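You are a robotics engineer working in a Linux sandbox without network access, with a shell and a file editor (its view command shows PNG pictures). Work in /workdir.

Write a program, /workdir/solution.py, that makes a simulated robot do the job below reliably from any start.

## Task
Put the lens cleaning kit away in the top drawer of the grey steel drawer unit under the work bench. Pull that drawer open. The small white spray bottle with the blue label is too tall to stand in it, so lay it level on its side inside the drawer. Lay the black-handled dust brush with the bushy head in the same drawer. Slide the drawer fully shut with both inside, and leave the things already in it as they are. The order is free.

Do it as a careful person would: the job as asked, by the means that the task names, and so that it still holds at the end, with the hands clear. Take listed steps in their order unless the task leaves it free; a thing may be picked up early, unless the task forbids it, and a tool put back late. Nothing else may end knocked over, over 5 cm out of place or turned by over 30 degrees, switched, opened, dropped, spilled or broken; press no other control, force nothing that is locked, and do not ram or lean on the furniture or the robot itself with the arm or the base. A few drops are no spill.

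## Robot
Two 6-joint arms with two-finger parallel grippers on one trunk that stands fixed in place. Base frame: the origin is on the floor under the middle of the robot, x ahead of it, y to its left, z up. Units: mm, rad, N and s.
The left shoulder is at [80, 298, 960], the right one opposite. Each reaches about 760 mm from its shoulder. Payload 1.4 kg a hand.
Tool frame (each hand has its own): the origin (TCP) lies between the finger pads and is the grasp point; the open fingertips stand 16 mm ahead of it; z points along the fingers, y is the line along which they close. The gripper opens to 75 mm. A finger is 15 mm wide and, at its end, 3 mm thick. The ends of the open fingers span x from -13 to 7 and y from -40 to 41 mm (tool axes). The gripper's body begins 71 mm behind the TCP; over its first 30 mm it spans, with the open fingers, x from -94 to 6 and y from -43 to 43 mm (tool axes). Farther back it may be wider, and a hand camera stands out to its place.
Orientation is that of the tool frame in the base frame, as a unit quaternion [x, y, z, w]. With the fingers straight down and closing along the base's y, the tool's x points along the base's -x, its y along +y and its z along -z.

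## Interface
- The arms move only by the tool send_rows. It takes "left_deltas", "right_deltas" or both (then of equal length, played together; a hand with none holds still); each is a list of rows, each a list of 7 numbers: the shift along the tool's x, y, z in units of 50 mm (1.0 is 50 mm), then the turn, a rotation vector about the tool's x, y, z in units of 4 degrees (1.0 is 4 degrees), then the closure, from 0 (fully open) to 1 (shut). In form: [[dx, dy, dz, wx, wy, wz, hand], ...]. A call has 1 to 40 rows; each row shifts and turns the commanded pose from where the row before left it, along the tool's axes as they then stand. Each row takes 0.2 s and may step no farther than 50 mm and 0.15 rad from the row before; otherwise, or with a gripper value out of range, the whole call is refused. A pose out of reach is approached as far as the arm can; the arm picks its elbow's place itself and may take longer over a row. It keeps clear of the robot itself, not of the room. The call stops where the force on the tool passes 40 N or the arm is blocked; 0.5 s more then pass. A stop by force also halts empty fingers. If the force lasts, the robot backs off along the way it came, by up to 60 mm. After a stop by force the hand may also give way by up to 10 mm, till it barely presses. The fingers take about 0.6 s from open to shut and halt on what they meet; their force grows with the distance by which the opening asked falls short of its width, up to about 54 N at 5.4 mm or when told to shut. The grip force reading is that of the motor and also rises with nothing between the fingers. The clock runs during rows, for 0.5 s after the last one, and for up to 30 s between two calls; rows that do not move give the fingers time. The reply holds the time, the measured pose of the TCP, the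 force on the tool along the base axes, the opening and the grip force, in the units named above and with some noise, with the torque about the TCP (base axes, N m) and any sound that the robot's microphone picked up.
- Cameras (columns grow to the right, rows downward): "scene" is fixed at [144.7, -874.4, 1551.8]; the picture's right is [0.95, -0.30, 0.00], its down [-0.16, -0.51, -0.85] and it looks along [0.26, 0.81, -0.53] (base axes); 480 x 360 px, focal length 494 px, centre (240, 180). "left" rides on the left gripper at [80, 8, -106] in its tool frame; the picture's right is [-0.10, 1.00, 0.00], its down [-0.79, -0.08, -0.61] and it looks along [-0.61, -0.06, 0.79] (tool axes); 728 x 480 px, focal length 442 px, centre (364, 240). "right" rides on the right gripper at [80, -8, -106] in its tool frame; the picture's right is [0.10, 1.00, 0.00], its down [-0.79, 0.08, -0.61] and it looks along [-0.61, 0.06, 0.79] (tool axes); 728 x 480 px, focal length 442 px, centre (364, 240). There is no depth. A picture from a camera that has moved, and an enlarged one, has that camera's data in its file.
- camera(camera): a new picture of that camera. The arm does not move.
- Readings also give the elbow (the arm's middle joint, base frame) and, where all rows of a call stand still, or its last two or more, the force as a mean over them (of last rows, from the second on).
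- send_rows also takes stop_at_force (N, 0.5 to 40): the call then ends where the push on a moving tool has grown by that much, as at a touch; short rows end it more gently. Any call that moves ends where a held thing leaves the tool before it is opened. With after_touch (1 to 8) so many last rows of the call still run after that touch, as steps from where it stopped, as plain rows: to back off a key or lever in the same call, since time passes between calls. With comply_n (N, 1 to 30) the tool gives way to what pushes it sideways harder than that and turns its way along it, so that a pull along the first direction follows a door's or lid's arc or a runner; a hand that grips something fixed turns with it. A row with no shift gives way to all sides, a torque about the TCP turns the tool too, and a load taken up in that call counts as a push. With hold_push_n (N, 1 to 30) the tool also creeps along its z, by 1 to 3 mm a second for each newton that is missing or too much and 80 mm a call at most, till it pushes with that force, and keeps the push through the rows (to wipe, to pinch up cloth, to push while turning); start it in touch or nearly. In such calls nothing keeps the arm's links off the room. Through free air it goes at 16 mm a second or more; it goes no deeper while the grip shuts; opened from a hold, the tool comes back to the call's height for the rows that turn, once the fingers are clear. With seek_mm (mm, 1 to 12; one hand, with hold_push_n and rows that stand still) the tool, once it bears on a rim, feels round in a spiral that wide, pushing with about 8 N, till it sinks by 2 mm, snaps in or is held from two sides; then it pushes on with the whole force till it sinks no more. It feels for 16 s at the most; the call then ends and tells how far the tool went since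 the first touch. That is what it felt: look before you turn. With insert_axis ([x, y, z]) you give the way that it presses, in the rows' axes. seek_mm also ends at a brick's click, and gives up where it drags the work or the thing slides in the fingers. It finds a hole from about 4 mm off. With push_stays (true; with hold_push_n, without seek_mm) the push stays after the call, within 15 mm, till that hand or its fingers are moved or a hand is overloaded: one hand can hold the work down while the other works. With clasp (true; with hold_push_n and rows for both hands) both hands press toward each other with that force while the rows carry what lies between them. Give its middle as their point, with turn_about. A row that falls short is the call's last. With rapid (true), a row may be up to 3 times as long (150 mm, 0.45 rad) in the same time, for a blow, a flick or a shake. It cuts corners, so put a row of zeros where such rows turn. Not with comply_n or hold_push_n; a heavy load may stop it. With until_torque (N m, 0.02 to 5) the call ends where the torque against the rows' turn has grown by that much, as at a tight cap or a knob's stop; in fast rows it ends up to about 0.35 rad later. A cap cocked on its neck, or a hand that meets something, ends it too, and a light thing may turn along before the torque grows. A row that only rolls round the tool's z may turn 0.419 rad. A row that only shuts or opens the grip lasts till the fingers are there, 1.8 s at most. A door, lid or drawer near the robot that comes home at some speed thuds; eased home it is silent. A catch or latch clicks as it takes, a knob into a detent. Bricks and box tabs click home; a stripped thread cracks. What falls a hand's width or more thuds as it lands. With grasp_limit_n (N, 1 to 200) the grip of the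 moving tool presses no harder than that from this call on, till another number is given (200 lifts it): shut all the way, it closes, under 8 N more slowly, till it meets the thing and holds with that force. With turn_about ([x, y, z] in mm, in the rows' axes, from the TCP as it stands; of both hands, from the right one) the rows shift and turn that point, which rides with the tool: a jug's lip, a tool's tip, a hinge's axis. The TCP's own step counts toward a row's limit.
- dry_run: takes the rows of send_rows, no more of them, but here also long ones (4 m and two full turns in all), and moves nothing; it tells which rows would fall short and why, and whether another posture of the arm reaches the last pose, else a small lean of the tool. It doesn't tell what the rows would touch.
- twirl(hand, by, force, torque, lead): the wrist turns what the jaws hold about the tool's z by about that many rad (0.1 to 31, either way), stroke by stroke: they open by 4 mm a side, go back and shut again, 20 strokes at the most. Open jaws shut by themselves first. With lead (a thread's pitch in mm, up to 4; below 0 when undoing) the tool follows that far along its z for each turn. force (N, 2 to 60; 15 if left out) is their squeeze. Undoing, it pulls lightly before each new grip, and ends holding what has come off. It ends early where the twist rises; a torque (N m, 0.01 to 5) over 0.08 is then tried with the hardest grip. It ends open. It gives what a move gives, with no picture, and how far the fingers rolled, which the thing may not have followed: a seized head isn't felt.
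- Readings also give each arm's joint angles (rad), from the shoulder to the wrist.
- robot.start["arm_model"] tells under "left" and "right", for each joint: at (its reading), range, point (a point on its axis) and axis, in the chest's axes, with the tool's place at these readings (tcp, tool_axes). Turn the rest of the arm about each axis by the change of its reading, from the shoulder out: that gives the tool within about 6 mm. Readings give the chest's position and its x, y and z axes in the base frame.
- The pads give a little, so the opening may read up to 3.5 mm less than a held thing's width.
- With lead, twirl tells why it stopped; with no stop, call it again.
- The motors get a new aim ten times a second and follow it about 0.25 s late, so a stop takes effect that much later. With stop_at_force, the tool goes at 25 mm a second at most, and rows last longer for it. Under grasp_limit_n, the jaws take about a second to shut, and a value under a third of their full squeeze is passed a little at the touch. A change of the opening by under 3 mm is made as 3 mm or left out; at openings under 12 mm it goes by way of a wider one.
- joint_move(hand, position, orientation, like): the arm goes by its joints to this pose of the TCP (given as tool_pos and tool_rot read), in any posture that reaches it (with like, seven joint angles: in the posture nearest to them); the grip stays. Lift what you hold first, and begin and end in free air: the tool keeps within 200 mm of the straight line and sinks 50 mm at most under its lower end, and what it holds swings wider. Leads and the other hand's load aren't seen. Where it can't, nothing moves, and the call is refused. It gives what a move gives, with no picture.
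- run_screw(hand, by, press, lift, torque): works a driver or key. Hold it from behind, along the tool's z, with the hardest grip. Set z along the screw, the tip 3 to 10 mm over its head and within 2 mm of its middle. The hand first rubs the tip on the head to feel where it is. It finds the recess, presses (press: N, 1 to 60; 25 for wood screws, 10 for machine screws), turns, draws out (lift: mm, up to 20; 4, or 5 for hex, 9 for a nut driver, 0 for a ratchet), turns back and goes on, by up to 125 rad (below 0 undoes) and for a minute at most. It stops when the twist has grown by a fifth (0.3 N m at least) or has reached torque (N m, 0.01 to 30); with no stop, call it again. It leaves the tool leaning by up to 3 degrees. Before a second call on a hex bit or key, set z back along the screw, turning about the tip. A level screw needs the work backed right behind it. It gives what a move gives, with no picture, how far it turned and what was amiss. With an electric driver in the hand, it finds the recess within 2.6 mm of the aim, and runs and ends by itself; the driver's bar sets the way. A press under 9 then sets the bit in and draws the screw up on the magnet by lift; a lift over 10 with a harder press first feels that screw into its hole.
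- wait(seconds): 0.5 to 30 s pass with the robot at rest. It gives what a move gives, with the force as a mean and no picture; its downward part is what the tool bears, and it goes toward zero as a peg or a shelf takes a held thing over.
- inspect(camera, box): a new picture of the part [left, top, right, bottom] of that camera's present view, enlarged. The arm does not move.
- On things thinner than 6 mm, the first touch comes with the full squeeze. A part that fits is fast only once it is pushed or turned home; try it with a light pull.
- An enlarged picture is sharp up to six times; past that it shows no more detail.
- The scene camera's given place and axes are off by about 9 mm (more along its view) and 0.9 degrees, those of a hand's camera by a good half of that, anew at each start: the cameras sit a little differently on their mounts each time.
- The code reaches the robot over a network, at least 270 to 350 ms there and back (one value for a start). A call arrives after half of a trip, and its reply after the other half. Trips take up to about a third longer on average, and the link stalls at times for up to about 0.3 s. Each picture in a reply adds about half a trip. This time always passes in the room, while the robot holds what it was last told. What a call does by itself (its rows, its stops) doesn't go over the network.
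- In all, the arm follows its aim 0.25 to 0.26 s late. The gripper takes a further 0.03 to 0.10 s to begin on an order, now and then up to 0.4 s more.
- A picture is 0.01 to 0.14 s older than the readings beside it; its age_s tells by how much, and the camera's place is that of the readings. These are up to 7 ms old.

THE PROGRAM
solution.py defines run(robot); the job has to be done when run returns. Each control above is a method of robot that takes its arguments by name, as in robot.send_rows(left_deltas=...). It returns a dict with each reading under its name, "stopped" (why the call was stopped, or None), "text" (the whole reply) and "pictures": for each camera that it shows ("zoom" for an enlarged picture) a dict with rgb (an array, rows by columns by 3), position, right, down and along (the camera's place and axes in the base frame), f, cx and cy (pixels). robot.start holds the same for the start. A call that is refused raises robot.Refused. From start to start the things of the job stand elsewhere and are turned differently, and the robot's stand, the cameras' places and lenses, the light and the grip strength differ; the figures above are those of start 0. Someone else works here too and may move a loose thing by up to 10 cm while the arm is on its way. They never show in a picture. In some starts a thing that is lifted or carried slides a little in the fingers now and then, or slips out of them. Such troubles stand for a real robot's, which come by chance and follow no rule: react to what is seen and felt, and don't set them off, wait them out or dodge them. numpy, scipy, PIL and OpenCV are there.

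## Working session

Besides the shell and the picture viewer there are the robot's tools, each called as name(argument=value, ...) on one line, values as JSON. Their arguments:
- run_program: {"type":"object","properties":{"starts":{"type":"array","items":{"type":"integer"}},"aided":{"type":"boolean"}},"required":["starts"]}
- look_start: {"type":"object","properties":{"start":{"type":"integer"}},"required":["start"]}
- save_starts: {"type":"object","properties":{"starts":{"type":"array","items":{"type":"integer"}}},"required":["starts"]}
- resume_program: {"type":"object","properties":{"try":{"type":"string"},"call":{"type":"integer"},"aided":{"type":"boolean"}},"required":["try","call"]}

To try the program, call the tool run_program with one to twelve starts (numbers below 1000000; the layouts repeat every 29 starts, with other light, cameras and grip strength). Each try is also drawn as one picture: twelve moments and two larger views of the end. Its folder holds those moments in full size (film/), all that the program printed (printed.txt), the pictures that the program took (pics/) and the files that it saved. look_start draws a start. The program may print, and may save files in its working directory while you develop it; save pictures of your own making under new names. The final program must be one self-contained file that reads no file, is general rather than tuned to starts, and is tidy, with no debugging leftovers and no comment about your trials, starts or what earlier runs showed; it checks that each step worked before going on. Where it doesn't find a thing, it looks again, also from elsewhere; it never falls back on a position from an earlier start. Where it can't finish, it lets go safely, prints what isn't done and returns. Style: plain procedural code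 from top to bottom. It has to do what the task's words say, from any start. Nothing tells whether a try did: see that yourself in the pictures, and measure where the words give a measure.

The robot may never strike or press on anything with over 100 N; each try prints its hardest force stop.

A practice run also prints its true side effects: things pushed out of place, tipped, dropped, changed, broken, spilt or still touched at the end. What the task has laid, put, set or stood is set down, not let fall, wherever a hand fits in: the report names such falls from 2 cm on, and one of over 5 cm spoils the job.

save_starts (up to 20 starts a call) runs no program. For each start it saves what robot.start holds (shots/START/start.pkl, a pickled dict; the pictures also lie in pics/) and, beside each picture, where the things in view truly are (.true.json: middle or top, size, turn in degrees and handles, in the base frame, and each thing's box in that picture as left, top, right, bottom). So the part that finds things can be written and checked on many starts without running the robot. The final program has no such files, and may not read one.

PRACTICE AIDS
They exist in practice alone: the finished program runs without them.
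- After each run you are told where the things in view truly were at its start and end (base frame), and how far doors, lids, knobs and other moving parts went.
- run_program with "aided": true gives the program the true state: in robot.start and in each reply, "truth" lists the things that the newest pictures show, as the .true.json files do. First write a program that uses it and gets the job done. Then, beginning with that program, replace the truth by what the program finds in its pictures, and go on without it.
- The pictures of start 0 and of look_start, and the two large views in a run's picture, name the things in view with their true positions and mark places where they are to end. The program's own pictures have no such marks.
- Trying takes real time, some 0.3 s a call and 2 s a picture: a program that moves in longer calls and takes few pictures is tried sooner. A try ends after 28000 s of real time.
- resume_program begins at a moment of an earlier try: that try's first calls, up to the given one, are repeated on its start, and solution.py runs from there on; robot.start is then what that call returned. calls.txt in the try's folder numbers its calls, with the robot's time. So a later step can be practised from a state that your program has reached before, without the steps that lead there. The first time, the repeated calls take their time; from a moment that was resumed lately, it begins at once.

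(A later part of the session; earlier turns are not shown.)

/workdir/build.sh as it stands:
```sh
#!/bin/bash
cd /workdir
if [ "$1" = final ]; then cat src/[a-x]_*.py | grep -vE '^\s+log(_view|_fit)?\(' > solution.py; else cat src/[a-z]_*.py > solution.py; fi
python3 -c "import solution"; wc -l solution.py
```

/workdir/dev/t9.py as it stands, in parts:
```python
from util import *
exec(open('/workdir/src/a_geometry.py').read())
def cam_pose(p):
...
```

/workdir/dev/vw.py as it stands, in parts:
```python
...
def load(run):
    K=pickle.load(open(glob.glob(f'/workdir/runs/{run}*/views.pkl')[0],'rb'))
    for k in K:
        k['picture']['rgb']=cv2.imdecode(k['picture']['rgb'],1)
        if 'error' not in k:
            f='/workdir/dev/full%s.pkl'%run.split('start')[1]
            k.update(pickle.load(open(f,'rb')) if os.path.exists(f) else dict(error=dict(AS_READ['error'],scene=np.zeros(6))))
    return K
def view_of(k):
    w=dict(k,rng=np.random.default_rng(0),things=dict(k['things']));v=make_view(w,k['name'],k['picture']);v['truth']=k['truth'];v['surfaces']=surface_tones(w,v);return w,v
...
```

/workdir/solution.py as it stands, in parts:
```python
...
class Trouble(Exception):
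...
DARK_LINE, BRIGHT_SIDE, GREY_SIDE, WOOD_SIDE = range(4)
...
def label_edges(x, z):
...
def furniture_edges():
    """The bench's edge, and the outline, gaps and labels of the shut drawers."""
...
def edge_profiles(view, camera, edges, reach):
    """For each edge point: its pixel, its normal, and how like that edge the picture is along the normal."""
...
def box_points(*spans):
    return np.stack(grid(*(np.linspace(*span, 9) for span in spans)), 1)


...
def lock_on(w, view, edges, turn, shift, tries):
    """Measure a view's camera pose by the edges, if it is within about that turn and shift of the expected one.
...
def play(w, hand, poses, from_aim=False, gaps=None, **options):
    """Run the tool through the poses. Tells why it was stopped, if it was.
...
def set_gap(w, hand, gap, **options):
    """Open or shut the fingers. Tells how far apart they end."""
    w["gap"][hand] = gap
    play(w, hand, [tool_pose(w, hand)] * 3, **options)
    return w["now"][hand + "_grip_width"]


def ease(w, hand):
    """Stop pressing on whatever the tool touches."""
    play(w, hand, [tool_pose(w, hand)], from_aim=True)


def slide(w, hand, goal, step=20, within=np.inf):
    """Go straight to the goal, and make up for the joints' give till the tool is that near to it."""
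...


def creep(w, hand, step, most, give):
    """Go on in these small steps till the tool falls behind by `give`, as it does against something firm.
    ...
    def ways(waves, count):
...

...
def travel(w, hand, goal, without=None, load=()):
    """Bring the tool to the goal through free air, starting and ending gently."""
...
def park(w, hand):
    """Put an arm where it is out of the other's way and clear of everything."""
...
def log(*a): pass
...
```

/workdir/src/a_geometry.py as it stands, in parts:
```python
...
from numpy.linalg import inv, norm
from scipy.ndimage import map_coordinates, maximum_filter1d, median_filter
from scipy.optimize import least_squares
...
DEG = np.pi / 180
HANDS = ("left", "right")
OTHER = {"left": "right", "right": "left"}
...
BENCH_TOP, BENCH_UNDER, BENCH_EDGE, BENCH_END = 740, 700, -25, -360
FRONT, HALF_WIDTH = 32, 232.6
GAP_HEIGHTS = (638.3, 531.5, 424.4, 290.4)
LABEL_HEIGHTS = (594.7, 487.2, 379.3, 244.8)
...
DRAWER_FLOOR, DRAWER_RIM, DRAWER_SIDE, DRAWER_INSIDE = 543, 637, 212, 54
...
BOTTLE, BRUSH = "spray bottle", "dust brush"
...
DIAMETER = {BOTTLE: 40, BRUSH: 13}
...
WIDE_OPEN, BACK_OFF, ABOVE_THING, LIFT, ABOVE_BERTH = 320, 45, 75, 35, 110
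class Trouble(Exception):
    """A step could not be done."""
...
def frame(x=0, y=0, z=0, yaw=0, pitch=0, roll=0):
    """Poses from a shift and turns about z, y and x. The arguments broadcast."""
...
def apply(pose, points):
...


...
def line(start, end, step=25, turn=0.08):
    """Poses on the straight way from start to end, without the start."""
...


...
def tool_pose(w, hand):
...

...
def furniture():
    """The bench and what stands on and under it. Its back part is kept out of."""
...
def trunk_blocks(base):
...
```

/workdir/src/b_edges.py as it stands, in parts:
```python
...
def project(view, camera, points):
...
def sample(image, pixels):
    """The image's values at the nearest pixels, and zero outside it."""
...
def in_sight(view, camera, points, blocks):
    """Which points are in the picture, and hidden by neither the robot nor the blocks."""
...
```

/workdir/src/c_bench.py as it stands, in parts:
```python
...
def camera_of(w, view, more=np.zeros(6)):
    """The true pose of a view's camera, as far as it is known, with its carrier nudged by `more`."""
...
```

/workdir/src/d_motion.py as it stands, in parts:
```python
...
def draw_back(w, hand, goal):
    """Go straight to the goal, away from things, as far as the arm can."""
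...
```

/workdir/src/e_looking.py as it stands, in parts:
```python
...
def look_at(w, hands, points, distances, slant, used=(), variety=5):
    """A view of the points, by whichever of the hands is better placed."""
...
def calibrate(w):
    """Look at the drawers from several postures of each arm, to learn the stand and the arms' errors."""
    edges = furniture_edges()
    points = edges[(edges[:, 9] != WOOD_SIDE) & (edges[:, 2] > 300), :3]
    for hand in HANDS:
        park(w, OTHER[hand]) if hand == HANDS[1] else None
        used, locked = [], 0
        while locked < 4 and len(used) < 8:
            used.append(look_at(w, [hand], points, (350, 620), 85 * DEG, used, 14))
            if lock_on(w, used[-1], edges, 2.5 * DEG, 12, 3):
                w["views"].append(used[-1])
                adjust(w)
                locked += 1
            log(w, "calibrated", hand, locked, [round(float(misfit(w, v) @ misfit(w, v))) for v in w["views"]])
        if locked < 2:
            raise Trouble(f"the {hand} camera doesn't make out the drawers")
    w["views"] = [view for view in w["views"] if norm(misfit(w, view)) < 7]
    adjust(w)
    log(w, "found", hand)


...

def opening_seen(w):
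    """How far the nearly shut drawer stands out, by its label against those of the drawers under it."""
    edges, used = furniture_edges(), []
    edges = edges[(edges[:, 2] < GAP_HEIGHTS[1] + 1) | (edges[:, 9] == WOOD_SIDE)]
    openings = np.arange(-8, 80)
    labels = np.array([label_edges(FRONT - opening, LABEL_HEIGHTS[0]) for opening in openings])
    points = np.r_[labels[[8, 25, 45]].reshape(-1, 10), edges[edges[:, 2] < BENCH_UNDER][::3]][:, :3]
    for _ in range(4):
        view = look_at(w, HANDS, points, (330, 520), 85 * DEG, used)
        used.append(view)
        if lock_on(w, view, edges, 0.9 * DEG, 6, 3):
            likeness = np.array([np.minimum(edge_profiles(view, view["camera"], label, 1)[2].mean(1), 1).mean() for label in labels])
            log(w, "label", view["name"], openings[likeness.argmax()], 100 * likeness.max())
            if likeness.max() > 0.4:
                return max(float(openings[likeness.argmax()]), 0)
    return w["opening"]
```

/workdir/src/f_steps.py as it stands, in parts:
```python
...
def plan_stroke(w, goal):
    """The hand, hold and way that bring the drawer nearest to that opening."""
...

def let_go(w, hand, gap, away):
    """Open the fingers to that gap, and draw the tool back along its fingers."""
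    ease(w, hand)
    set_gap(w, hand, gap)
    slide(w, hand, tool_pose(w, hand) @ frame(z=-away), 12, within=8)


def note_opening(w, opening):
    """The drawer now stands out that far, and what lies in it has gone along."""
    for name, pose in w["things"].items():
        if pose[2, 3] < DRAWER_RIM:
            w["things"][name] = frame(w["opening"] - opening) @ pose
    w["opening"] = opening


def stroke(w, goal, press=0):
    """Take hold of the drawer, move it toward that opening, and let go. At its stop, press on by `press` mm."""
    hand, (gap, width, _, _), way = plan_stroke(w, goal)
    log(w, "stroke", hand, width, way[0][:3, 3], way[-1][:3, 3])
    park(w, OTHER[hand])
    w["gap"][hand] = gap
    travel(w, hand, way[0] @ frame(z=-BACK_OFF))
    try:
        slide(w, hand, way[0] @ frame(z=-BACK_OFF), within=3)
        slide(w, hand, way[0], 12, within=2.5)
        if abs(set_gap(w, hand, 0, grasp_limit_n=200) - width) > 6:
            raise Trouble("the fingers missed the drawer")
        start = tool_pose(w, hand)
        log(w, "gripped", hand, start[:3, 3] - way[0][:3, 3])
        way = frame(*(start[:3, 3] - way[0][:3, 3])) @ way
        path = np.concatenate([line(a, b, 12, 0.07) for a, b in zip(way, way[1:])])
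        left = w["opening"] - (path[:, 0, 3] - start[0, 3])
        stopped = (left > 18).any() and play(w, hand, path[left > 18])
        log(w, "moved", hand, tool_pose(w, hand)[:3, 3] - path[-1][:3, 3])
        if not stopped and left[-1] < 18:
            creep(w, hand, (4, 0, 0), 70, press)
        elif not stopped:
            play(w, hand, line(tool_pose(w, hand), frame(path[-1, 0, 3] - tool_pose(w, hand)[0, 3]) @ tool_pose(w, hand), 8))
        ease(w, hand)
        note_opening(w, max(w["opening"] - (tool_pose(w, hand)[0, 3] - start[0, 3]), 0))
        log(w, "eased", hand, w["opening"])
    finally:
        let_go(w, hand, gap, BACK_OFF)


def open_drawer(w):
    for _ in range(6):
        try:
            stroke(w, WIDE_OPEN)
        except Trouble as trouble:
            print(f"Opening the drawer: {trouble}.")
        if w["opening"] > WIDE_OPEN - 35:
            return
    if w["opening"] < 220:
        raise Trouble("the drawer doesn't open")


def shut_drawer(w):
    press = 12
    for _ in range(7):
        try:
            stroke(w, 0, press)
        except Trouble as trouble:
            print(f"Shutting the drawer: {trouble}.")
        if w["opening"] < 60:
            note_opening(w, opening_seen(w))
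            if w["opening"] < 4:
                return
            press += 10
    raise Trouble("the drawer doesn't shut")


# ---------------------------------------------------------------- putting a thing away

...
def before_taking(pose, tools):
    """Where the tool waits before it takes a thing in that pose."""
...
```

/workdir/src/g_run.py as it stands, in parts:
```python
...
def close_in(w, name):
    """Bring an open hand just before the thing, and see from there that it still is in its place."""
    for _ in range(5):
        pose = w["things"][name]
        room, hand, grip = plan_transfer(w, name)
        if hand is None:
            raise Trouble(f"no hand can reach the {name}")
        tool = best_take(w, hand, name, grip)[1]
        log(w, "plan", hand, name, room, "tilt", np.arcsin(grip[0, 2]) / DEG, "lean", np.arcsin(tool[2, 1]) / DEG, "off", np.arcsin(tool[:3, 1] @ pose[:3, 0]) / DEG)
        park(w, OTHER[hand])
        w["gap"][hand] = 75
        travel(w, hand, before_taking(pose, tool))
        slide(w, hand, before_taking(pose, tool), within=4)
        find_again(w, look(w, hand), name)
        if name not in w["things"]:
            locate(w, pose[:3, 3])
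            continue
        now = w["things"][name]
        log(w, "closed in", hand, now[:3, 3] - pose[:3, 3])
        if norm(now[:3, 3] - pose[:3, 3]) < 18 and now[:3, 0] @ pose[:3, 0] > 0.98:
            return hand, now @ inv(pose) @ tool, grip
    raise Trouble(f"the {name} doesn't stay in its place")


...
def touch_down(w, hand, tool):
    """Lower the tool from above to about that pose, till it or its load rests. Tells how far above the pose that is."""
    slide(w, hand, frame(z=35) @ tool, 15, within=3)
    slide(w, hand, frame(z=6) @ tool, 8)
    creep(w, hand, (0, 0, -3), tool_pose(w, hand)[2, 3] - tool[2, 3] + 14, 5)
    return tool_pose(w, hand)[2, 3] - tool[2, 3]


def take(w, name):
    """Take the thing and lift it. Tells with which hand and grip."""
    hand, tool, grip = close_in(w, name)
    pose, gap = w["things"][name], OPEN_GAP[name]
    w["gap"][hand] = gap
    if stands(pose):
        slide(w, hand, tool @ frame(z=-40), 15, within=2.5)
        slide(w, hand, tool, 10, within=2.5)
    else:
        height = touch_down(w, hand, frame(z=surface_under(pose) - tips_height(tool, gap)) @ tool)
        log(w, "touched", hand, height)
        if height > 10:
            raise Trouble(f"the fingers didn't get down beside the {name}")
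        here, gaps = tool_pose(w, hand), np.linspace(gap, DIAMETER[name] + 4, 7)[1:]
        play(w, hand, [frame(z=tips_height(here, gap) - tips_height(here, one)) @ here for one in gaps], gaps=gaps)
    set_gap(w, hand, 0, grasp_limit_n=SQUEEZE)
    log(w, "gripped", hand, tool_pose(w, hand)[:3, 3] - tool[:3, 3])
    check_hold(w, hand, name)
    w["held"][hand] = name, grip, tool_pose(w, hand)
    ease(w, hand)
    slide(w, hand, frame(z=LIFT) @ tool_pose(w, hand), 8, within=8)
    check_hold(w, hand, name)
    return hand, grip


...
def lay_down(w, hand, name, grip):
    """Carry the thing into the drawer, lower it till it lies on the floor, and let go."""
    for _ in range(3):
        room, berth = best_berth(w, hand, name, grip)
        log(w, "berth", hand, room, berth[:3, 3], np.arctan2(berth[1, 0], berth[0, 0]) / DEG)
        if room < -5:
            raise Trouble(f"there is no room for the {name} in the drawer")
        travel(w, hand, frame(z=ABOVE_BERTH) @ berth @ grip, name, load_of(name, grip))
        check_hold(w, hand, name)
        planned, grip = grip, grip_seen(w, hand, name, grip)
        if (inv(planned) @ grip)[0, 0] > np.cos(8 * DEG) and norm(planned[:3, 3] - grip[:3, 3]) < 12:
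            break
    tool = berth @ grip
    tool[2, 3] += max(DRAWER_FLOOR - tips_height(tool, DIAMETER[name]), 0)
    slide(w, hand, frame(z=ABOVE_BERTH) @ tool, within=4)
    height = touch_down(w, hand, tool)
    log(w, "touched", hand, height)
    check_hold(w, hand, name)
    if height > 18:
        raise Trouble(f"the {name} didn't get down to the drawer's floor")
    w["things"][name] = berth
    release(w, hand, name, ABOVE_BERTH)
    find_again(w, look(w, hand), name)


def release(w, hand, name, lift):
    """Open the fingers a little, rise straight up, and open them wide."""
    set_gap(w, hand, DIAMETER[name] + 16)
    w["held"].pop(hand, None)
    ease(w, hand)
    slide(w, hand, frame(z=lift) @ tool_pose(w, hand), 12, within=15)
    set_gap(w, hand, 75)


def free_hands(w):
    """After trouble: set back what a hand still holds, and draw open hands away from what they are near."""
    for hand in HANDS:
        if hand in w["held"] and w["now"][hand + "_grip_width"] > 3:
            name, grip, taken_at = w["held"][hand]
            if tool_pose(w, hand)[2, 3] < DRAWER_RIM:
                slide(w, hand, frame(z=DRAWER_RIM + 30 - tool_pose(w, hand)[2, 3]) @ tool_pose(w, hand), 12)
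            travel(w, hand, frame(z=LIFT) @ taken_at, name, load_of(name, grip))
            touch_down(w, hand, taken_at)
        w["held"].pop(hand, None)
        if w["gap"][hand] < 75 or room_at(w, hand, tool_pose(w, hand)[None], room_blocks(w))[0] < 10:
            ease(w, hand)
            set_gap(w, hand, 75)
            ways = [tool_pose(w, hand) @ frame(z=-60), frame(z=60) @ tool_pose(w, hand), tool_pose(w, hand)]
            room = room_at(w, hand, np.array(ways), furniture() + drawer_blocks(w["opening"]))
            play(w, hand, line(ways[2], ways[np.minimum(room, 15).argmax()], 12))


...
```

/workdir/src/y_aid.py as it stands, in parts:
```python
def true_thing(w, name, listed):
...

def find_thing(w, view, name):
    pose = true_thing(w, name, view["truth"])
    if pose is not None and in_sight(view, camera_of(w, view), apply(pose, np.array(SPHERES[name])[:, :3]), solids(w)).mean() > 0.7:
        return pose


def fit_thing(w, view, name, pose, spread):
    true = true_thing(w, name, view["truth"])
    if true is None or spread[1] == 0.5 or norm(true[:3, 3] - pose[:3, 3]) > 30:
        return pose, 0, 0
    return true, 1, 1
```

```bash
cd /workdir/dev && cat > o1.py <<'EOF'
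from vw import *
def measure(w,v):
    cam=camera_of(w,v);os_=np.arange(60,400,1.)
    o,y=np.meshgrid(os_,np.arange(-225,226,10),indexing='ij')
    X=np.dstack([FRONT-o,y,np.where(cam[0,3]<FRONT-o,GAP_HEIGHTS[1]+1,DRAWER_RIM)])
    vis=in_sight(v,cam,X,furniture()[:2]+trunk_blocks(w['base']));p=sample(v['warmth'],project(v,cam,X))
    ok=vis[8:]&vis[:-8];st=(np.clip(p[8:]-p[:-8],-.15,.15)*ok).sum(1)/np.maximum(ok.sum(1),15)
    from scipy.ndimage import gaussian_filter1d
    st=gaussian_filter1d(st,2);os_=os_[4:-4]
    i=st.argmax();t2=np.where(abs(os_-os_[i])>12,st,-9)
    return os_[i],round(st[i],3),ok[i].sum(),os_[t2.argmax()],round(t2.max(),3),'cam',cam[:3,3]
for run in sys.argv[1:]:
    for i,k in enumerate(load(run)):
        d=[t for t in k['truth'] if t['name']=='top drawer']
        if d and d[0]['now']>60 and 'look_at' in k['caller']:
            w,v=view_of(k);c=apply(w['base'],[d[0]['centre']])[0]
            print(run,i,k['caller'][-2:],'true',d[0]['now'],round(211-c[0]),'dead',round(k['opening']),*measure(w,v))
EOF
export OMP_NUM_THREADS=1 && python3 o1.py 012_start1 012_start2 012_start5 012_start28
```

```text
012_start1 9 ['map_floor', 'look_at'] true 312.6 314 dead 319 311.0 0.106 16 289.0 0.016 cam [-219.1  225.6 1014.4]
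012_start1 10 ['map_floor', 'look_at'] true 312.6 314 dead 319 315.0 0.104 19 302.0 0.028 cam [-319.6 -215.   990.4]
012_start1 12 ['locate', 'look_at'] true 312.6 314 dead 319 91.0 0.012 30 199.0 0.008 cam [-266.1  -58.7 1129.8]
012_start1 13 ['locate', 'look_at'] true 312.6 314 dead 319 312.0 0.054 6 290.0 0.027 cam [-192.4  221.9 1093. ]
012_start1 14 ['locate', 'look_at'] true 312.6 314 dead 319 311.0 0.119 18 286.0 0.056 cam [ -55.3  247.5 1146.6]
012_start1 15 ['locate', 'look_at'] true 312.6 314 dead 319 311.0 0.139 25 288.0 0.032 cam [-194.   375.1 1065.5]
012_start1 16 ['locate', 'look_at'] true 312.6 314 dead 319 101.0 0.007 39 208.0 0.003 cam [-137.7 -187.7 1206. ]
012_start1 17 ['locate', 'look_at'] true 312.6 314 dead 319 317.0 0.126 26 295.0 0.014 cam [-196.   -25.1 1120.1]
012_start1 18 ['locate', 'look_at'] true 312.6 314 dead 319 315.0 0.01 1 269.0 0.009 cam [-237.2   39.2 1089.7]
012_start1 19 ['locate', 'look_at'] true 312.6 314 dead 319 313.0 0.143 16 290.0 0.038 cam [-131.1 -494.6 1108. ]
012_start1 20 ['locate', 'look_at'] true 312.6 314 dead 319 315.0 0.086 9 289.0 0.017 cam [-273.6   87.9 1144.5]
012_start1 21 ['locate', 'look_at'] true 312.6 314 dead 319 315.0 0.14 23 345.0 0.05 cam [-273.7  166.1  890.1]
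012_start1 22 ['locate', 'look_at'] true 312.6 314 dead 319 314.0 0.115 13 290.0 0.05 cam [-103.9 -209.1 1144.9]
012_start1 23 ['locate', 'look_at'] true 312.6 314 dead 319 312.0 0.135 32 339.0 0.052 cam [-191.1 -375.2 1061. ]
012_start2 9 ['map_floor', 'look_at'] true 315.0 318 dead 321 268.0 0.04 27 194.0 0.013 cam [-163.   131.5 1049.3]
012_start2 10 ['map_floor', 'look_at'] true 315.0 318 dead 321 314.0 0.138 19 296.0 0.049 cam [-352.1 -104.1  998.9]
012_start2 17 ['run', 'look_at'] true 315.0 318 dead 321 318.0 0.071 8 212.0 0.049 cam [-179.7  151.1  844.2]
012_start5 9 ['map_floor', 'look_at'] true 221.4 219 dead 284 216.0 0.136 42 253.0 0.051 cam [-203.8  253.6  945.8]
012_start5 10 ['map_floor', 'look_at'] true 221.4 219 dead 284 224.0 0.117 46 202.0 0.092 cam [-258.5 -141.4  933.8]
012_start5 16 ['locate', 'look_at'] true 250.6 248 dead 284 253.0 0.121 22 213.0 0.062 cam [-143.4 -246.3 1080.7]
012_start5 18 ['locate', 'look_at'] true 250.6 248 dead 284 69.0 0.01 13 103.0 0.006 cam [-205.8 -143.8 1138.7]
012_start5 22 ['run', 'look_at'] true 250.7 248 dead 284 251.0 0.047 10 208.0 0.035 cam [-154.6  -70.5  833.9]
012_start28 12 ['map_floor', 'look_at'] true 311.7 312 dead 318 315.0 0.143 17 280.0 0.071 cam [-219.1 -249.2  964.3]
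012_start28 13 ['map_floor', 'look_at'] true 311.7 312 dead 318 311.0 0.086 10 296.0 0.076 cam [-326.2   51.3  920. ]
012_start28 20 ['run', 'look_at'] true 311.6 312 dead 318 305.0 0.097 13 319.0 0.067 cam [-150.  -158.9  832. ]
```

```bash
cd /workdir && python3 - <<'EOF'
p='src/e_looking.py';s=open(p).read()
s=s.replace('''        park(w, OTHER[hand]) if hand == HANDS[1] else None
''','')
s=s.replace('''            raise Trouble(f"the {hand} camera doesn't make out the drawers")
''','''            raise Trouble(f"the {hand} camera doesn't make out the drawers")
        park(w, hand)
''')
a=s.index('def opening_seen(')
s=s[:a]+'''def opening_by_label(w):
    """How far the drawer stands out, by its label against those of the drawers under it; or None."""
    edges, used = furniture_edges(), []
    edges = edges[(edges[:, 2] < GAP_HEIGHTS[1] + 1) | (edges[:, 9] == WOOD_SIDE)]
    openings = np.arange(-8, 140)
    labels = np.array([label_edges(FRONT - opening, LABEL_HEIGHTS[0]) for opening in openings])
    expected = labels[abs(openings - min(w["opening"], 120) - 10) == 10].reshape(-1, 10)
    points = np.r_[expected, expected, edges[edges[:, 2] < BENCH_UNDER][::3]][:, :3]
    for _ in range(4):
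        view = look_at(w, HANDS, points, (330, 520), 85 * DEG, used)
        used.append(view)
        if lock_on(w, view, edges, 0.9 * DEG, 6, 3):
            likeness = np.array([np.minimum(edge_profiles(view, view["camera"], label, 1)[2].mean(1), 1).mean()
                                 for label in labels])
            log(w, "label", view["name"], openings[likeness.argmax()], 100 * likeness.max())
            if likeness.max() > 0.4:
                return max(float(openings[likeness.argmax()]), 0)
    return None


def opening_by_front(w):
    """How far the drawer stands out, by where the wooden floor begins beyond its front, seen from above; or None."""
    openings, used = np.arange(70, 400), []
    x, y = np.meshgrid(FRONT - openings, np.arange(-225, 226, 10), indexing="ij")
    expected = box_points(FRONT - max(w["opening"], 110) + np.array((-50, 50)), (-200, 200), (DRAWER_RIM, DRAWER_RIM))
    for _ in range(3):
        view = look_at(w, HANDS, expected, (300, 520), 50 * DEG, used)
        used.append(view)
        camera = camera_of(w, view)
        outline = np.dstack([x, y, np.where(camera[0, 3] < x, GAP_HEIGHTS[1], DRAWER_RIM)])
        visible = in_sight(view, camera, outline, furniture()[:2] + trunk_blocks(w["base"]))
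        warmth, both = sample(view["warmth"], project(view, camera, outline)), visible[8:] & visible[:-8]
        step = (np.clip(warmth[8:] - warmth[:-8], -0.15, 0.15) * both).sum(1) / np.maximum(both.sum(1), 15)
        step = gaussian_filter1d(step, 2)
        log(w, "front", view["name"], openings[step.argmax() + 4], 1000 * step.max(), "expected", w["opening"])
        if step.max() > 0.08:
            return float(openings[step.argmax() + 4])
    return None
'''
open(p,'w').write(s)
p='src/a_geometry.py';s=open(p).read()
s=s.replace('from scipy.ndimage import map_coordinates','from scipy.ndimage import gaussian_filter1d, map_coordinates')
open(p,'w').write(s)

p='src/f_steps.py';s=open(p).read()
a=s.index('def let_go(');b=s.index('# ---------------------------------------------------------------- putting')
s=s[:a]+'''def note_opening(w, opening):
    """The drawer now stands out that far, and what lies in it has gone along."""
    for name, pose in w["things"].items():
        if pose[2, 3] < DRAWER_RIM:
            w["things"][name] = frame(w["opening"] - opening) @ pose
    w["opening"] = opening


def measure_opening(w):
    for method in (opening_by_label, opening_by_front)[::1 if w["opening"] < 100 else -1]:
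        opening = method(w)
        if opening is not None:
            note_opening(w, opening)
            return


def stroke(w, goal, press):
    """Take hold of the drawer, move it toward that opening, and let go. At its stop, press on by `press` mm."""
    hand, (gap, width, _, _), way = plan_stroke(w, goal)
    log(w, "stroke", hand, width, way[0][:3, 3], way[-1][:3, 3])
    park(w, OTHER[hand])
    w["gap"][hand] = gap
    travel(w, hand, way[0] @ frame(z=-BACK_OFF))
    try:
        slide(w, hand, way[0] @ frame(z=-BACK_OFF), within=5)
        slide(w, hand, way[0], 10, within=4)
        if abs(set_gap(w, hand, 0, grasp_limit_n=200) - width) > 6:
            raise Trouble("the fingers missed the drawer")
        start = tool_pose(w, hand)
        log(w, "gripped", hand, start[:3, 3] - way[0][:3, 3])
        way = frame(*(start[:3, 3] - way[0][:3, 3])) @ way
        path = np.concatenate([line(a, b, 12, 0.07) for a, b in zip(way, way[1:])])
        left = w["opening"] - (path[:, 0, 3] - start[0, 3])
        stopped = (left > 25).any() and play(w, hand, path[left > 25])
        log(w, "moved", hand, tool_pose(w, hand)[:3, 3] - path[-1][:3, 3])
        if not stopped and left[-1] < 25:
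            creep(w, hand, (3, 0, 0), 80, press)
        elif not stopped:
            play(w, hand, line(tool_pose(w, hand), frame(path[-1, 0, 3] - tool_pose(w, hand)[0, 3]) @ tool_pose(w, hand), 8))
        note_opening(w, max(w["opening"] - (tool_pose(w, hand)[0, 3] - start[0, 3]), 0))
    finally:
        ease(w, hand)
        log(w, "eased", hand, w["opening"])
        set_gap(w, hand, gap)
        draw_back(w, hand, tool_pose(w, hand) @ frame(z=-BACK_OFF))


def move_drawer(w, goal, within):
    """Move the drawer to within so many mm of that opening, stroke by stroke, looking at it after each."""
    press = 14
    for _ in range(7):
        try:
            stroke(w, goal, press)
        except Trouble as trouble:
            print(f"Moving the drawer: {trouble}.")
        press += 8 * (w["opening"] < 25)
        measure_opening(w)
        if abs(w["opening"] - goal) < within:
            return


'''+s[b:]
open(p,'w').write(s)

p='src/g_run.py';s=open(p).read()
s=s.replace('''        slide(w, hand, before_taking(pose, tool), within=4)
''','''        slide(w, hand, before_taking(pose, tool))
''')
s=s.replace('''    slide(w, hand, frame(z=35) @ tool, 15, within=3)
    slide(w, hand, frame(z=6) @ tool, 8)
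    creep(w, hand, (0, 0, -3), tool_pose(w, hand)[2, 3] - tool[2, 3] + 14, 5)
''','''    slide(w, hand, frame(z=35) @ tool)
    slide(w, hand, frame(z=9) @ tool, 9)
    creep(w, hand, (0, 0, -3), tool_pose(w, hand)[2, 3] - tool[2, 3] + 14, 8)
''')
s=s.replace('''        slide(w, hand, tool @ frame(z=-40), 15, within=2.5)
        slide(w, hand, tool, 10, within=2.5)
''','''        slide(w, hand, tool, 11, within=4)
''')
s=s.replace('''    w["held"][hand] = name, grip, tool_pose(w, hand)
    ease(w, hand)
    slide(w, hand, frame(z=LIFT) @ tool_pose(w, hand), 8, within=8)
''','''    grip = frame((inv(pose) @ tool_pose(w, hand))[0, 3] - (inv(pose) @ tool)[0, 3]) @ grip
    w["held"][hand] = name, grip, tool_pose(w, hand)
    ease(w, hand)
    draw_back(w, hand, frame(z=LIFT) @ tool_pose(w, hand))
''')
s=s.replace('''    slide(w, hand, frame(z=ABOVE_BERTH) @ tool, within=4)
''','''    slide(w, hand, frame(z=ABOVE_BERTH) @ tool)
''')
s=s.replace('''    set_gap(w, hand, DIAMETER[name] + 16)
    w["held"].pop(hand, None)
    ease(w, hand)
    slide(w, hand, frame(z=lift) @ tool_pose(w, hand), 12, within=15)
''','''    ease(w, hand)
    set_gap(w, hand, DIAMETER[name] + 16)
    w["held"].pop(hand, None)
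    draw_back(w, hand, frame(z=lift) @ tool_pose(w, hand))
''')
s=s.replace('''        if hand in w["held"] and w["now"][hand + "_grip_width"] > 3:
''','''        if hand in w["held"] and set_gap(w, hand, 0) > 3:
''')
s=s.replace('''                slide(w, hand, frame(z=DRAWER_RIM + 30 - tool_pose(w, hand)[2, 3]) @ tool_pose(w, hand), 12)
''','''                draw_back(w, hand, frame(z=DRAWER_RIM + 30 - tool_pose(w, hand)[2, 3]) @ tool_pose(w, hand))
''')
s=s.replace('''            play(w, hand, line(ways[2], ways[np.minimum(room, 15).argmax()], 12))
''','''            draw_back(w, hand, ways[np.minimum(room, 15).argmax()])
''')
s=s.replace('''        open_drawer(w)
''','''        move_drawer(w, WIDE_OPEN, 40)
        if w["opening"] < 220:
            raise Trouble("the drawer doesn't open")
''')
s=s.replace('''        shut_drawer(w)
''','''        move_drawer(w, 0, 4)
        if w["opening"] >= 4:
            raise Trouble("the drawer doesn't shut")
''')
open(p,'w').write(s)

p='src/y_aid.py';s=open(p).read()
s=s.replace('''def find_thing(w, view, name):
    pose = true_thing(w, name, view["truth"])
''','''real_find, real_fit = find_thing, fit_thing


def find_thing(w, view, name):
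    pose = true_thing(w, name, view["truth"])
    if pose is None and name == BOTTLE:
        globals()["fit_thing"] = real_fit
        pose = real_find(w, view, name)
        globals()["fit_thing"] = aid_fit
''').replace('''def fit_thing(w, view, name, pose, spread):
    true = true_thing(w, name, view["truth"])
''','''def fit_thing(w, view, name, pose, spread):
    true = true_thing(w, name, view["truth"])
    if true is None and name == BOTTLE:
        return real_fit(w, view, name, pose, spread)
''')+'\n\naid_fit = fit_thing\n'
open(p,'w').write(s)
EOF
./build.sh; grep -n "let_go\|opening_seen\|\"aim\"\|from_aim" solution.py
```

```text
1593 solution.py
```

run_program(starts=[5,8,19,3,6,7], aided=true)

```text
start 5: the program ran to its end; ended at 427 s after 189 calls; force stops 0; side effects: dust brush was let fall 3 cm into its place; picture: runs/014_start5/film.png
truly, at the start (base frame, mm): top drawer middle [767.0, 42.0, 560.0], slid to 0.0 (shut 0.0, open 380.0); lens cleaner spray middle [550.0, 83.0, 801.0], turned 58.0 degrees; dust brush middle [730.0, -103.0, 756.0], turned -81.0 degrees; lens cleaner pump head middle [550.0, 83.0, 875.0], slid to -0.0 (shut 0.0, open 5.0)
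truly, at the end (base frame, mm): top drawer middle [455.0, 15.0, 560.0], slid to 312.8 (shut 0.0, open 380.0); lens cleaner spray middle [380.0, 46.0, 563.0], turned 28.0 degrees; drawers drawer4 top [478.0, 17.0, 544.0], turned -85.0 degrees; dust brush middle [775.0, -88.0, 749.0], turned -61.0 degrees
truly, parts that move: top drawer slides from 0 (shut) to 380 (open) mm: 0 at the start, 0 to 312.8 on the way, 312.8 at the end; lens cleaner pump head slides from 0 (shut) to 5 (open) mm: -0 at the start, -0 to -0 on the way, -0 at the end; second drawer slides from 0 (shut) to 380 (open) mm: 0 at the start, 0 to 0 on the way, 0 at the end; third drawer slides from 0 (shut) to 380 (open) mm: 0 at the start, 0 to 0 on the way, 0 at the end; red card case lid turns from 0 (shut) to 125 (open) degrees: -0 at the start, -0 to -0 on the way, -0 at the end; camera battery door turns from 0 (shut) to 120 (open) degrees: 0 at the start, 0 to 0 on the way, 0 at the end
Putting the dust brush away: the dust brush isn't between the fingers.
Putting the dust brush away: no hand can reach the dust brush.
Putting the dust brush away: no hand can reach the dust brush.
Putting the dust brush away: no hand can reach the dust brush.
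Putting the dust brush away: no hand can reach the dust brush.
Putting the dust brush away: no hand can reach the dust brush.
Not done: the dust brush doesn't get into the drawer.

start 8: the program ran to its end; ended at 463 s after 200 calls; force stops 0; side effects: none; picture: runs/014_start8/film.png
truly, at the start (base frame, mm): top drawer middle [651.0, 284.0, 560.0], slid to 0.0 (shut 0.0, open 380.0); lens cleaner spray middle [611.0, 254.0, 801.0], turned -1.0 degrees; dust brush middle [702.0, -6.0, 756.0], turned -53.0 degrees; lens cleaner pump head middle [611.0, 254.0, 875.0], slid to -0.0 (shut 0.0, open 5.0); camera battery middle [647.0, 403.0, 750.0], turned -26.0 degrees; cupboard wing latch middle [587.0, 470.0, 1172.0], turned to 90.0 degrees (shut 0.0, open 90.0); right cupboard door middle [626.0, 604.0, 990.0], turned to 118.0 degrees (shut 0.0, open 128.0); small lens hood middle [753.0, 304.0, 757.0], turned -36.0 degrees; red card case lid middle [714.0, 460.0, 754.0], turned to -0.0 degrees (shut 0.0, open 125.0)
truly, at the end (base frame, mm): top drawer middle [651.0, 283.0, 560.0], slid to 0.2 (shut 0.0, open 380.0); lens cleaner spray middle [582.0, 344.0, 563.0], turned 21.0 degrees; dust brush middle [608.0, 200.0, 558.0], turned -48.0 degrees; cupboard wing latch middle [587.0, 470.0, 1172.0], turned to 90.0 degrees (shut 0.0, open 90.0); right cupboard door middle [626.0, 604.0, 990.0], turned to 118.0 degrees (shut 0.0, open 128.0)
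truly, parts that move: top drawer slides from 0 (shut) to 380 (open) mm: 0 at the start, 0 to 313.2 on the way, 0.2 at the end; lens cleaner pump head slides from 0 (shut) to 5 (open) mm: -0 at the start, -0 to -0 on the way, -0 at the end; cupboard wing latch turns from 0 (shut) to 90 (open) degrees: 90 at the start, 90 to 90 on the way, 90 at the end; right cupboard door turns from 0 (shut) to 128 (open) degrees: 118 at the start, 118 to 118 on the way, 118 at the end; red card case lid turns from 0 (shut) to 125 (open) degrees: -0 at the start, -0 to -0 on the way, -0 at the end; camera power dial turns from 0 (shut) to 45 (open) degrees: 0 at the start, 0 to 0 on the way, 0 at the end; second drawer slides from 0 (shut) to 380 (open) mm: 0 at the start, 0 to 0 on the way, 0 at the end; third drawer slides from 0 (shut) to 380 (open) mm: 0 at the start, 0 to 0 on the way, 0 at the end

start 19: the program ran to its end; ended at 428 s after 198 calls; force stops 1, the hardest at 40 N; side effects: none; picture: runs/014_start19/film.png
truly, at the start (base frame, mm): top drawer middle [712.0, 279.0, 560.0], slid to 0.0 (shut 0.0, open 380.0); lens cleaner spray middle [579.0, 182.0, 801.0], turned 159.0 degrees; dust brush middle [701.0, 22.0, 756.0], turned 99.0 degrees; ultra-wide lens front cap middle [332.0, 759.0, 799.0], turned -72.0 degrees; ultra-wide lens focus ring middle [332.0, 759.0, 787.0], turned to 0.0 degrees (shut 0.0, open 120.0); lens cleaner pump head middle [579.0, 182.0, 875.0], slid to -0.0 (shut 0.0, open 5.0); ultra-wide lens middle [332.0, 759.0, 771.0], turned -72.0 degrees; ultra-wide lens aperture ring middle [332.0, 759.0, 760.0], turned to 0.0 degrees (shut 0.0, open 51.0); rear lens cap middle [332.0, 759.0, 747.0], turned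 -72.0 degrees
truly, at the end (base frame, mm): top drawer middle [711.0, 279.0, 560.0], slid to 0.5 (shut 0.0, open 380.0); lens cleaner spray middle [700.0, 259.0, 563.0], turned -114.0 degrees; dust brush middle [711.0, 330.0, 558.0], turned 180.0 degrees
truly, parts that move: top drawer slides from 0 (shut) to 380 (open) mm: 0 at the start, 0 to 314.8 on the way, 0.5 at the end; ultra-wide lens focus ring turns from 0 (shut) to 120 (open) degrees: 0 at the start, 0 to 0 on the way, 0 at the end; lens cleaner pump head slides from 0 (shut) to 5 (open) mm: -0 at the start, -0 to -0 on the way, -0 at the end; ultra-wide lens aperture ring turns from 0 (shut) to 51 (open) degrees: 0 at the start, 0 to 0 on the way, 0 at the end; right cupboard door turns from 0 (shut) to 128 (open) degrees: 118 at the start, 118 to 118 on the way, 118 at the end; second drawer slides from 0 (shut) to 380 (open) mm: 0 at the start, 0 to 0 on the way, 0 at the end; third drawer slides from 0 (shut) to 380 (open) mm: 0 at the start, 0 to 0 on the way, 0 at the end; red card case lid turns from 0 (shut) to 125 (open) degrees: -0 at the start, -0 to -0 on the way, -0 at the end

start 3: the program ran to its end; ended at 402 s after 190 calls; force stops 1, the hardest at 40 N; side effects: none; picture: runs/014_start3/film.png
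truly, at the start (base frame, mm): top drawer middle [716.0, -249.0, 560.0], slid to 0.0 (shut 0.0, open 380.0); lens cleaner spray middle [675.0, -53.0, 801.0], turned -25.0 degrees; dust brush middle [594.0, -184.0, 756.0], turned -110.0 degrees; lens cleaner pump head middle [675.0, -53.0, 875.0], slid to -0.0 (shut 0.0, open 5.0)
truly, at the end (base frame, mm): top drawer middle [716.0, -249.0, 560.0], slid to 0.2 (shut 0.0, open 380.0)
truly, parts that move: top drawer slides from 0 (shut) to 380 (open) mm: 0 at the start, 0 to 313.3 on the way, 0.2 at the end; lens cleaner pump head slides from 0 (shut) to 5 (open) mm: -0 at the start, -0 to -0 on the way, -0 at the end; second drawer slides from 0 (shut) to 380 (open) mm: 0 at the start, 0 to 0 on the way, 0 at the end; third drawer slides from 0 (shut) to 380 (open) mm: 0 at the start, 0 to 0 on the way, 0 at the end; red card case lid turns from 0 (shut) to 125 (open) degrees: -0 at the start, -0 to -0 on the way, -0 at the end; camera power dial turns from 0 (shut) to 45 (open) degrees: 0 at the start, 0 to 0 on the way, 0 at the end; camera battery door turns from 0 (shut) to 120 (open) degrees: 0 at the start, 0 to 0 on the way, 0 at the end

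start 6: the program ran to its end; ended at 465 s after 227 calls; force stops 0; side effects: none; picture: runs/014_start6/film.png
truly, at the start (base frame, mm): top drawer middle [787.0, 64.0, 560.0], slid to 0.0 (shut 0.0, open 380.0); lens cleaner spray middle [702.0, 145.0, 801.0], turned 67.0 degrees; dust brush middle [679.0, -168.0, 756.0], turned -11.0 degrees; lens cleaner pump head middle [702.0, 145.0, 875.0], slid to -0.0 (shut 0.0, open 5.0)
truly, at the end (base frame, mm): top drawer middle [787.0, 64.0, 560.0], slid to -0.0 (shut 0.0, open 380.0)
truly, parts that move: top drawer slides from 0 (shut) to 380 (open) mm: 0 at the start, 0 to 314.6 on the way, -0 at the end; lens cleaner pump head slides from 0 (shut) to 5 (open) mm: -0 at the start, -0 to -0 on the way, -0 at the end; second drawer slides from 0 (shut) to 380 (open) mm: 0 at the start, 0 to 0 on the way, 0 at the end; third drawer slides from 0 (shut) to 380 (open) mm: 0 at the start, 0 to 0 on the way, 0 at the end; red card case lid turns from 0 (shut) to 125 (open) degrees: -0 at the start, -0 to -0 on the way, -0 at the end; right cupboard door turns from 0 (shut) to 128 (open) degrees: 118 at the start, 118 to 118 on the way, 118 at the end; camera power dial turns from 0 (shut) to 45 (open) degrees: 0 at the start, 0 to 0 on the way, 0 at the end; camera battery door turns from 0 (shut) to 120 (open) degrees: 0 at the start, 0 to 0 on the way, 0 at the end

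start 7: the program ran to its end; ended at 436 s after 201 calls; force stops 0; side effects: none; picture: runs/014_start7/film.png
truly, at the start (base frame, mm): top drawer middle [664.0, 212.0, 560.0], slid to 0.0 (shut 0.0, open 380.0); lens cleaner spray middle [572.0, 259.0, 801.0], turned 147.0 degrees; dust brush middle [655.0, 93.0, 756.0], turned 142.0 degrees; lens cleaner pump head middle [572.0, 259.0, 875.0], slid to -0.0 (shut 0.0, open 5.0); right cupboard door middle [641.0, 532.0, 990.0], turned to 118.0 degrees (shut 0.0, open 128.0); camera battery middle [661.0, 331.0, 750.0], turned -27.0 degrees
truly, at the end (base frame, mm): top drawer middle [664.0, 212.0, 560.0], slid to 0.2 (shut 0.0, open 380.0); lens cleaner spray middle [590.0, 303.0, 563.0], turned -2.0 degrees; dust brush middle [591.0, 148.0, 559.0], turned 132.0 degrees; reportage lens front cap middle [306.0, 808.0, 829.0], turned -39.0 degrees; ultra-wide lens front cap middle [287.0, 694.0, 799.0], turned -72.0 degrees; ultra-wide lens focus ring middle [287.0, 694.0, 787.0], turned to 0.0 degrees (shut 0.0, open 120.0); reportage lens focus ring middle [306.0, 808.0, 799.0], turned to 0.0 degrees (shut 0.0, open 120.0); ultra-wide lens middle [287.0, 694.0, 771.0], turned -72.0 degrees; reportage lens middle [306.0, 808.0, 786.0], turned -39.0 degrees; right cupboard door middle [641.0, 532.0, 990.0], turned to 118.0 degrees (shut 0.0, open 128.0); ultra-wide lens aperture ring middle [287.0, 694.0, 760.0], turned to 0.0 degrees (shut 0.0, open 51.0); rear lens cap middle [306.0, 808.0, 747.0], turned -39.0 degrees
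truly, parts that move: top drawer slides from 0 (shut) to 380 (open) mm: 0 at the start, 0 to 314.3 on the way, 0.2 at the end; lens cleaner pump head slides from 0 (shut) to 5 (open) mm: -0 at the start, -0 to -0 on the way, -0 at the end; right cupboard door turns from 0 (shut) to 128 (open) degrees: 118 at the start, 118 to 118 on the way, 118 at the end; second drawer slides from 0 (shut) to 380 (open) mm: 0 at the start, 0 to 0 on the way, 0 at the end; reportage lens focus ring turns from 0 (shut) to 120 (open) degrees: 0 at the start, 0 to 0 on the way, 0 at the end; ultra-wide lens focus ring turns from 0 (shut) to 120 (open) degrees: 0 at the start, 0 to 0 on the way, 0 at the end; ultra-wide lens aperture ring turns from 0 (shut) to 51 (open) degrees: 0 at the start, 0 to 0 on the way, 0 at the end; left cupboard door turns from 0 (shut) to 125 (open) degrees: 0 at the start, 0 to 0 on the way, 0 at the end
```

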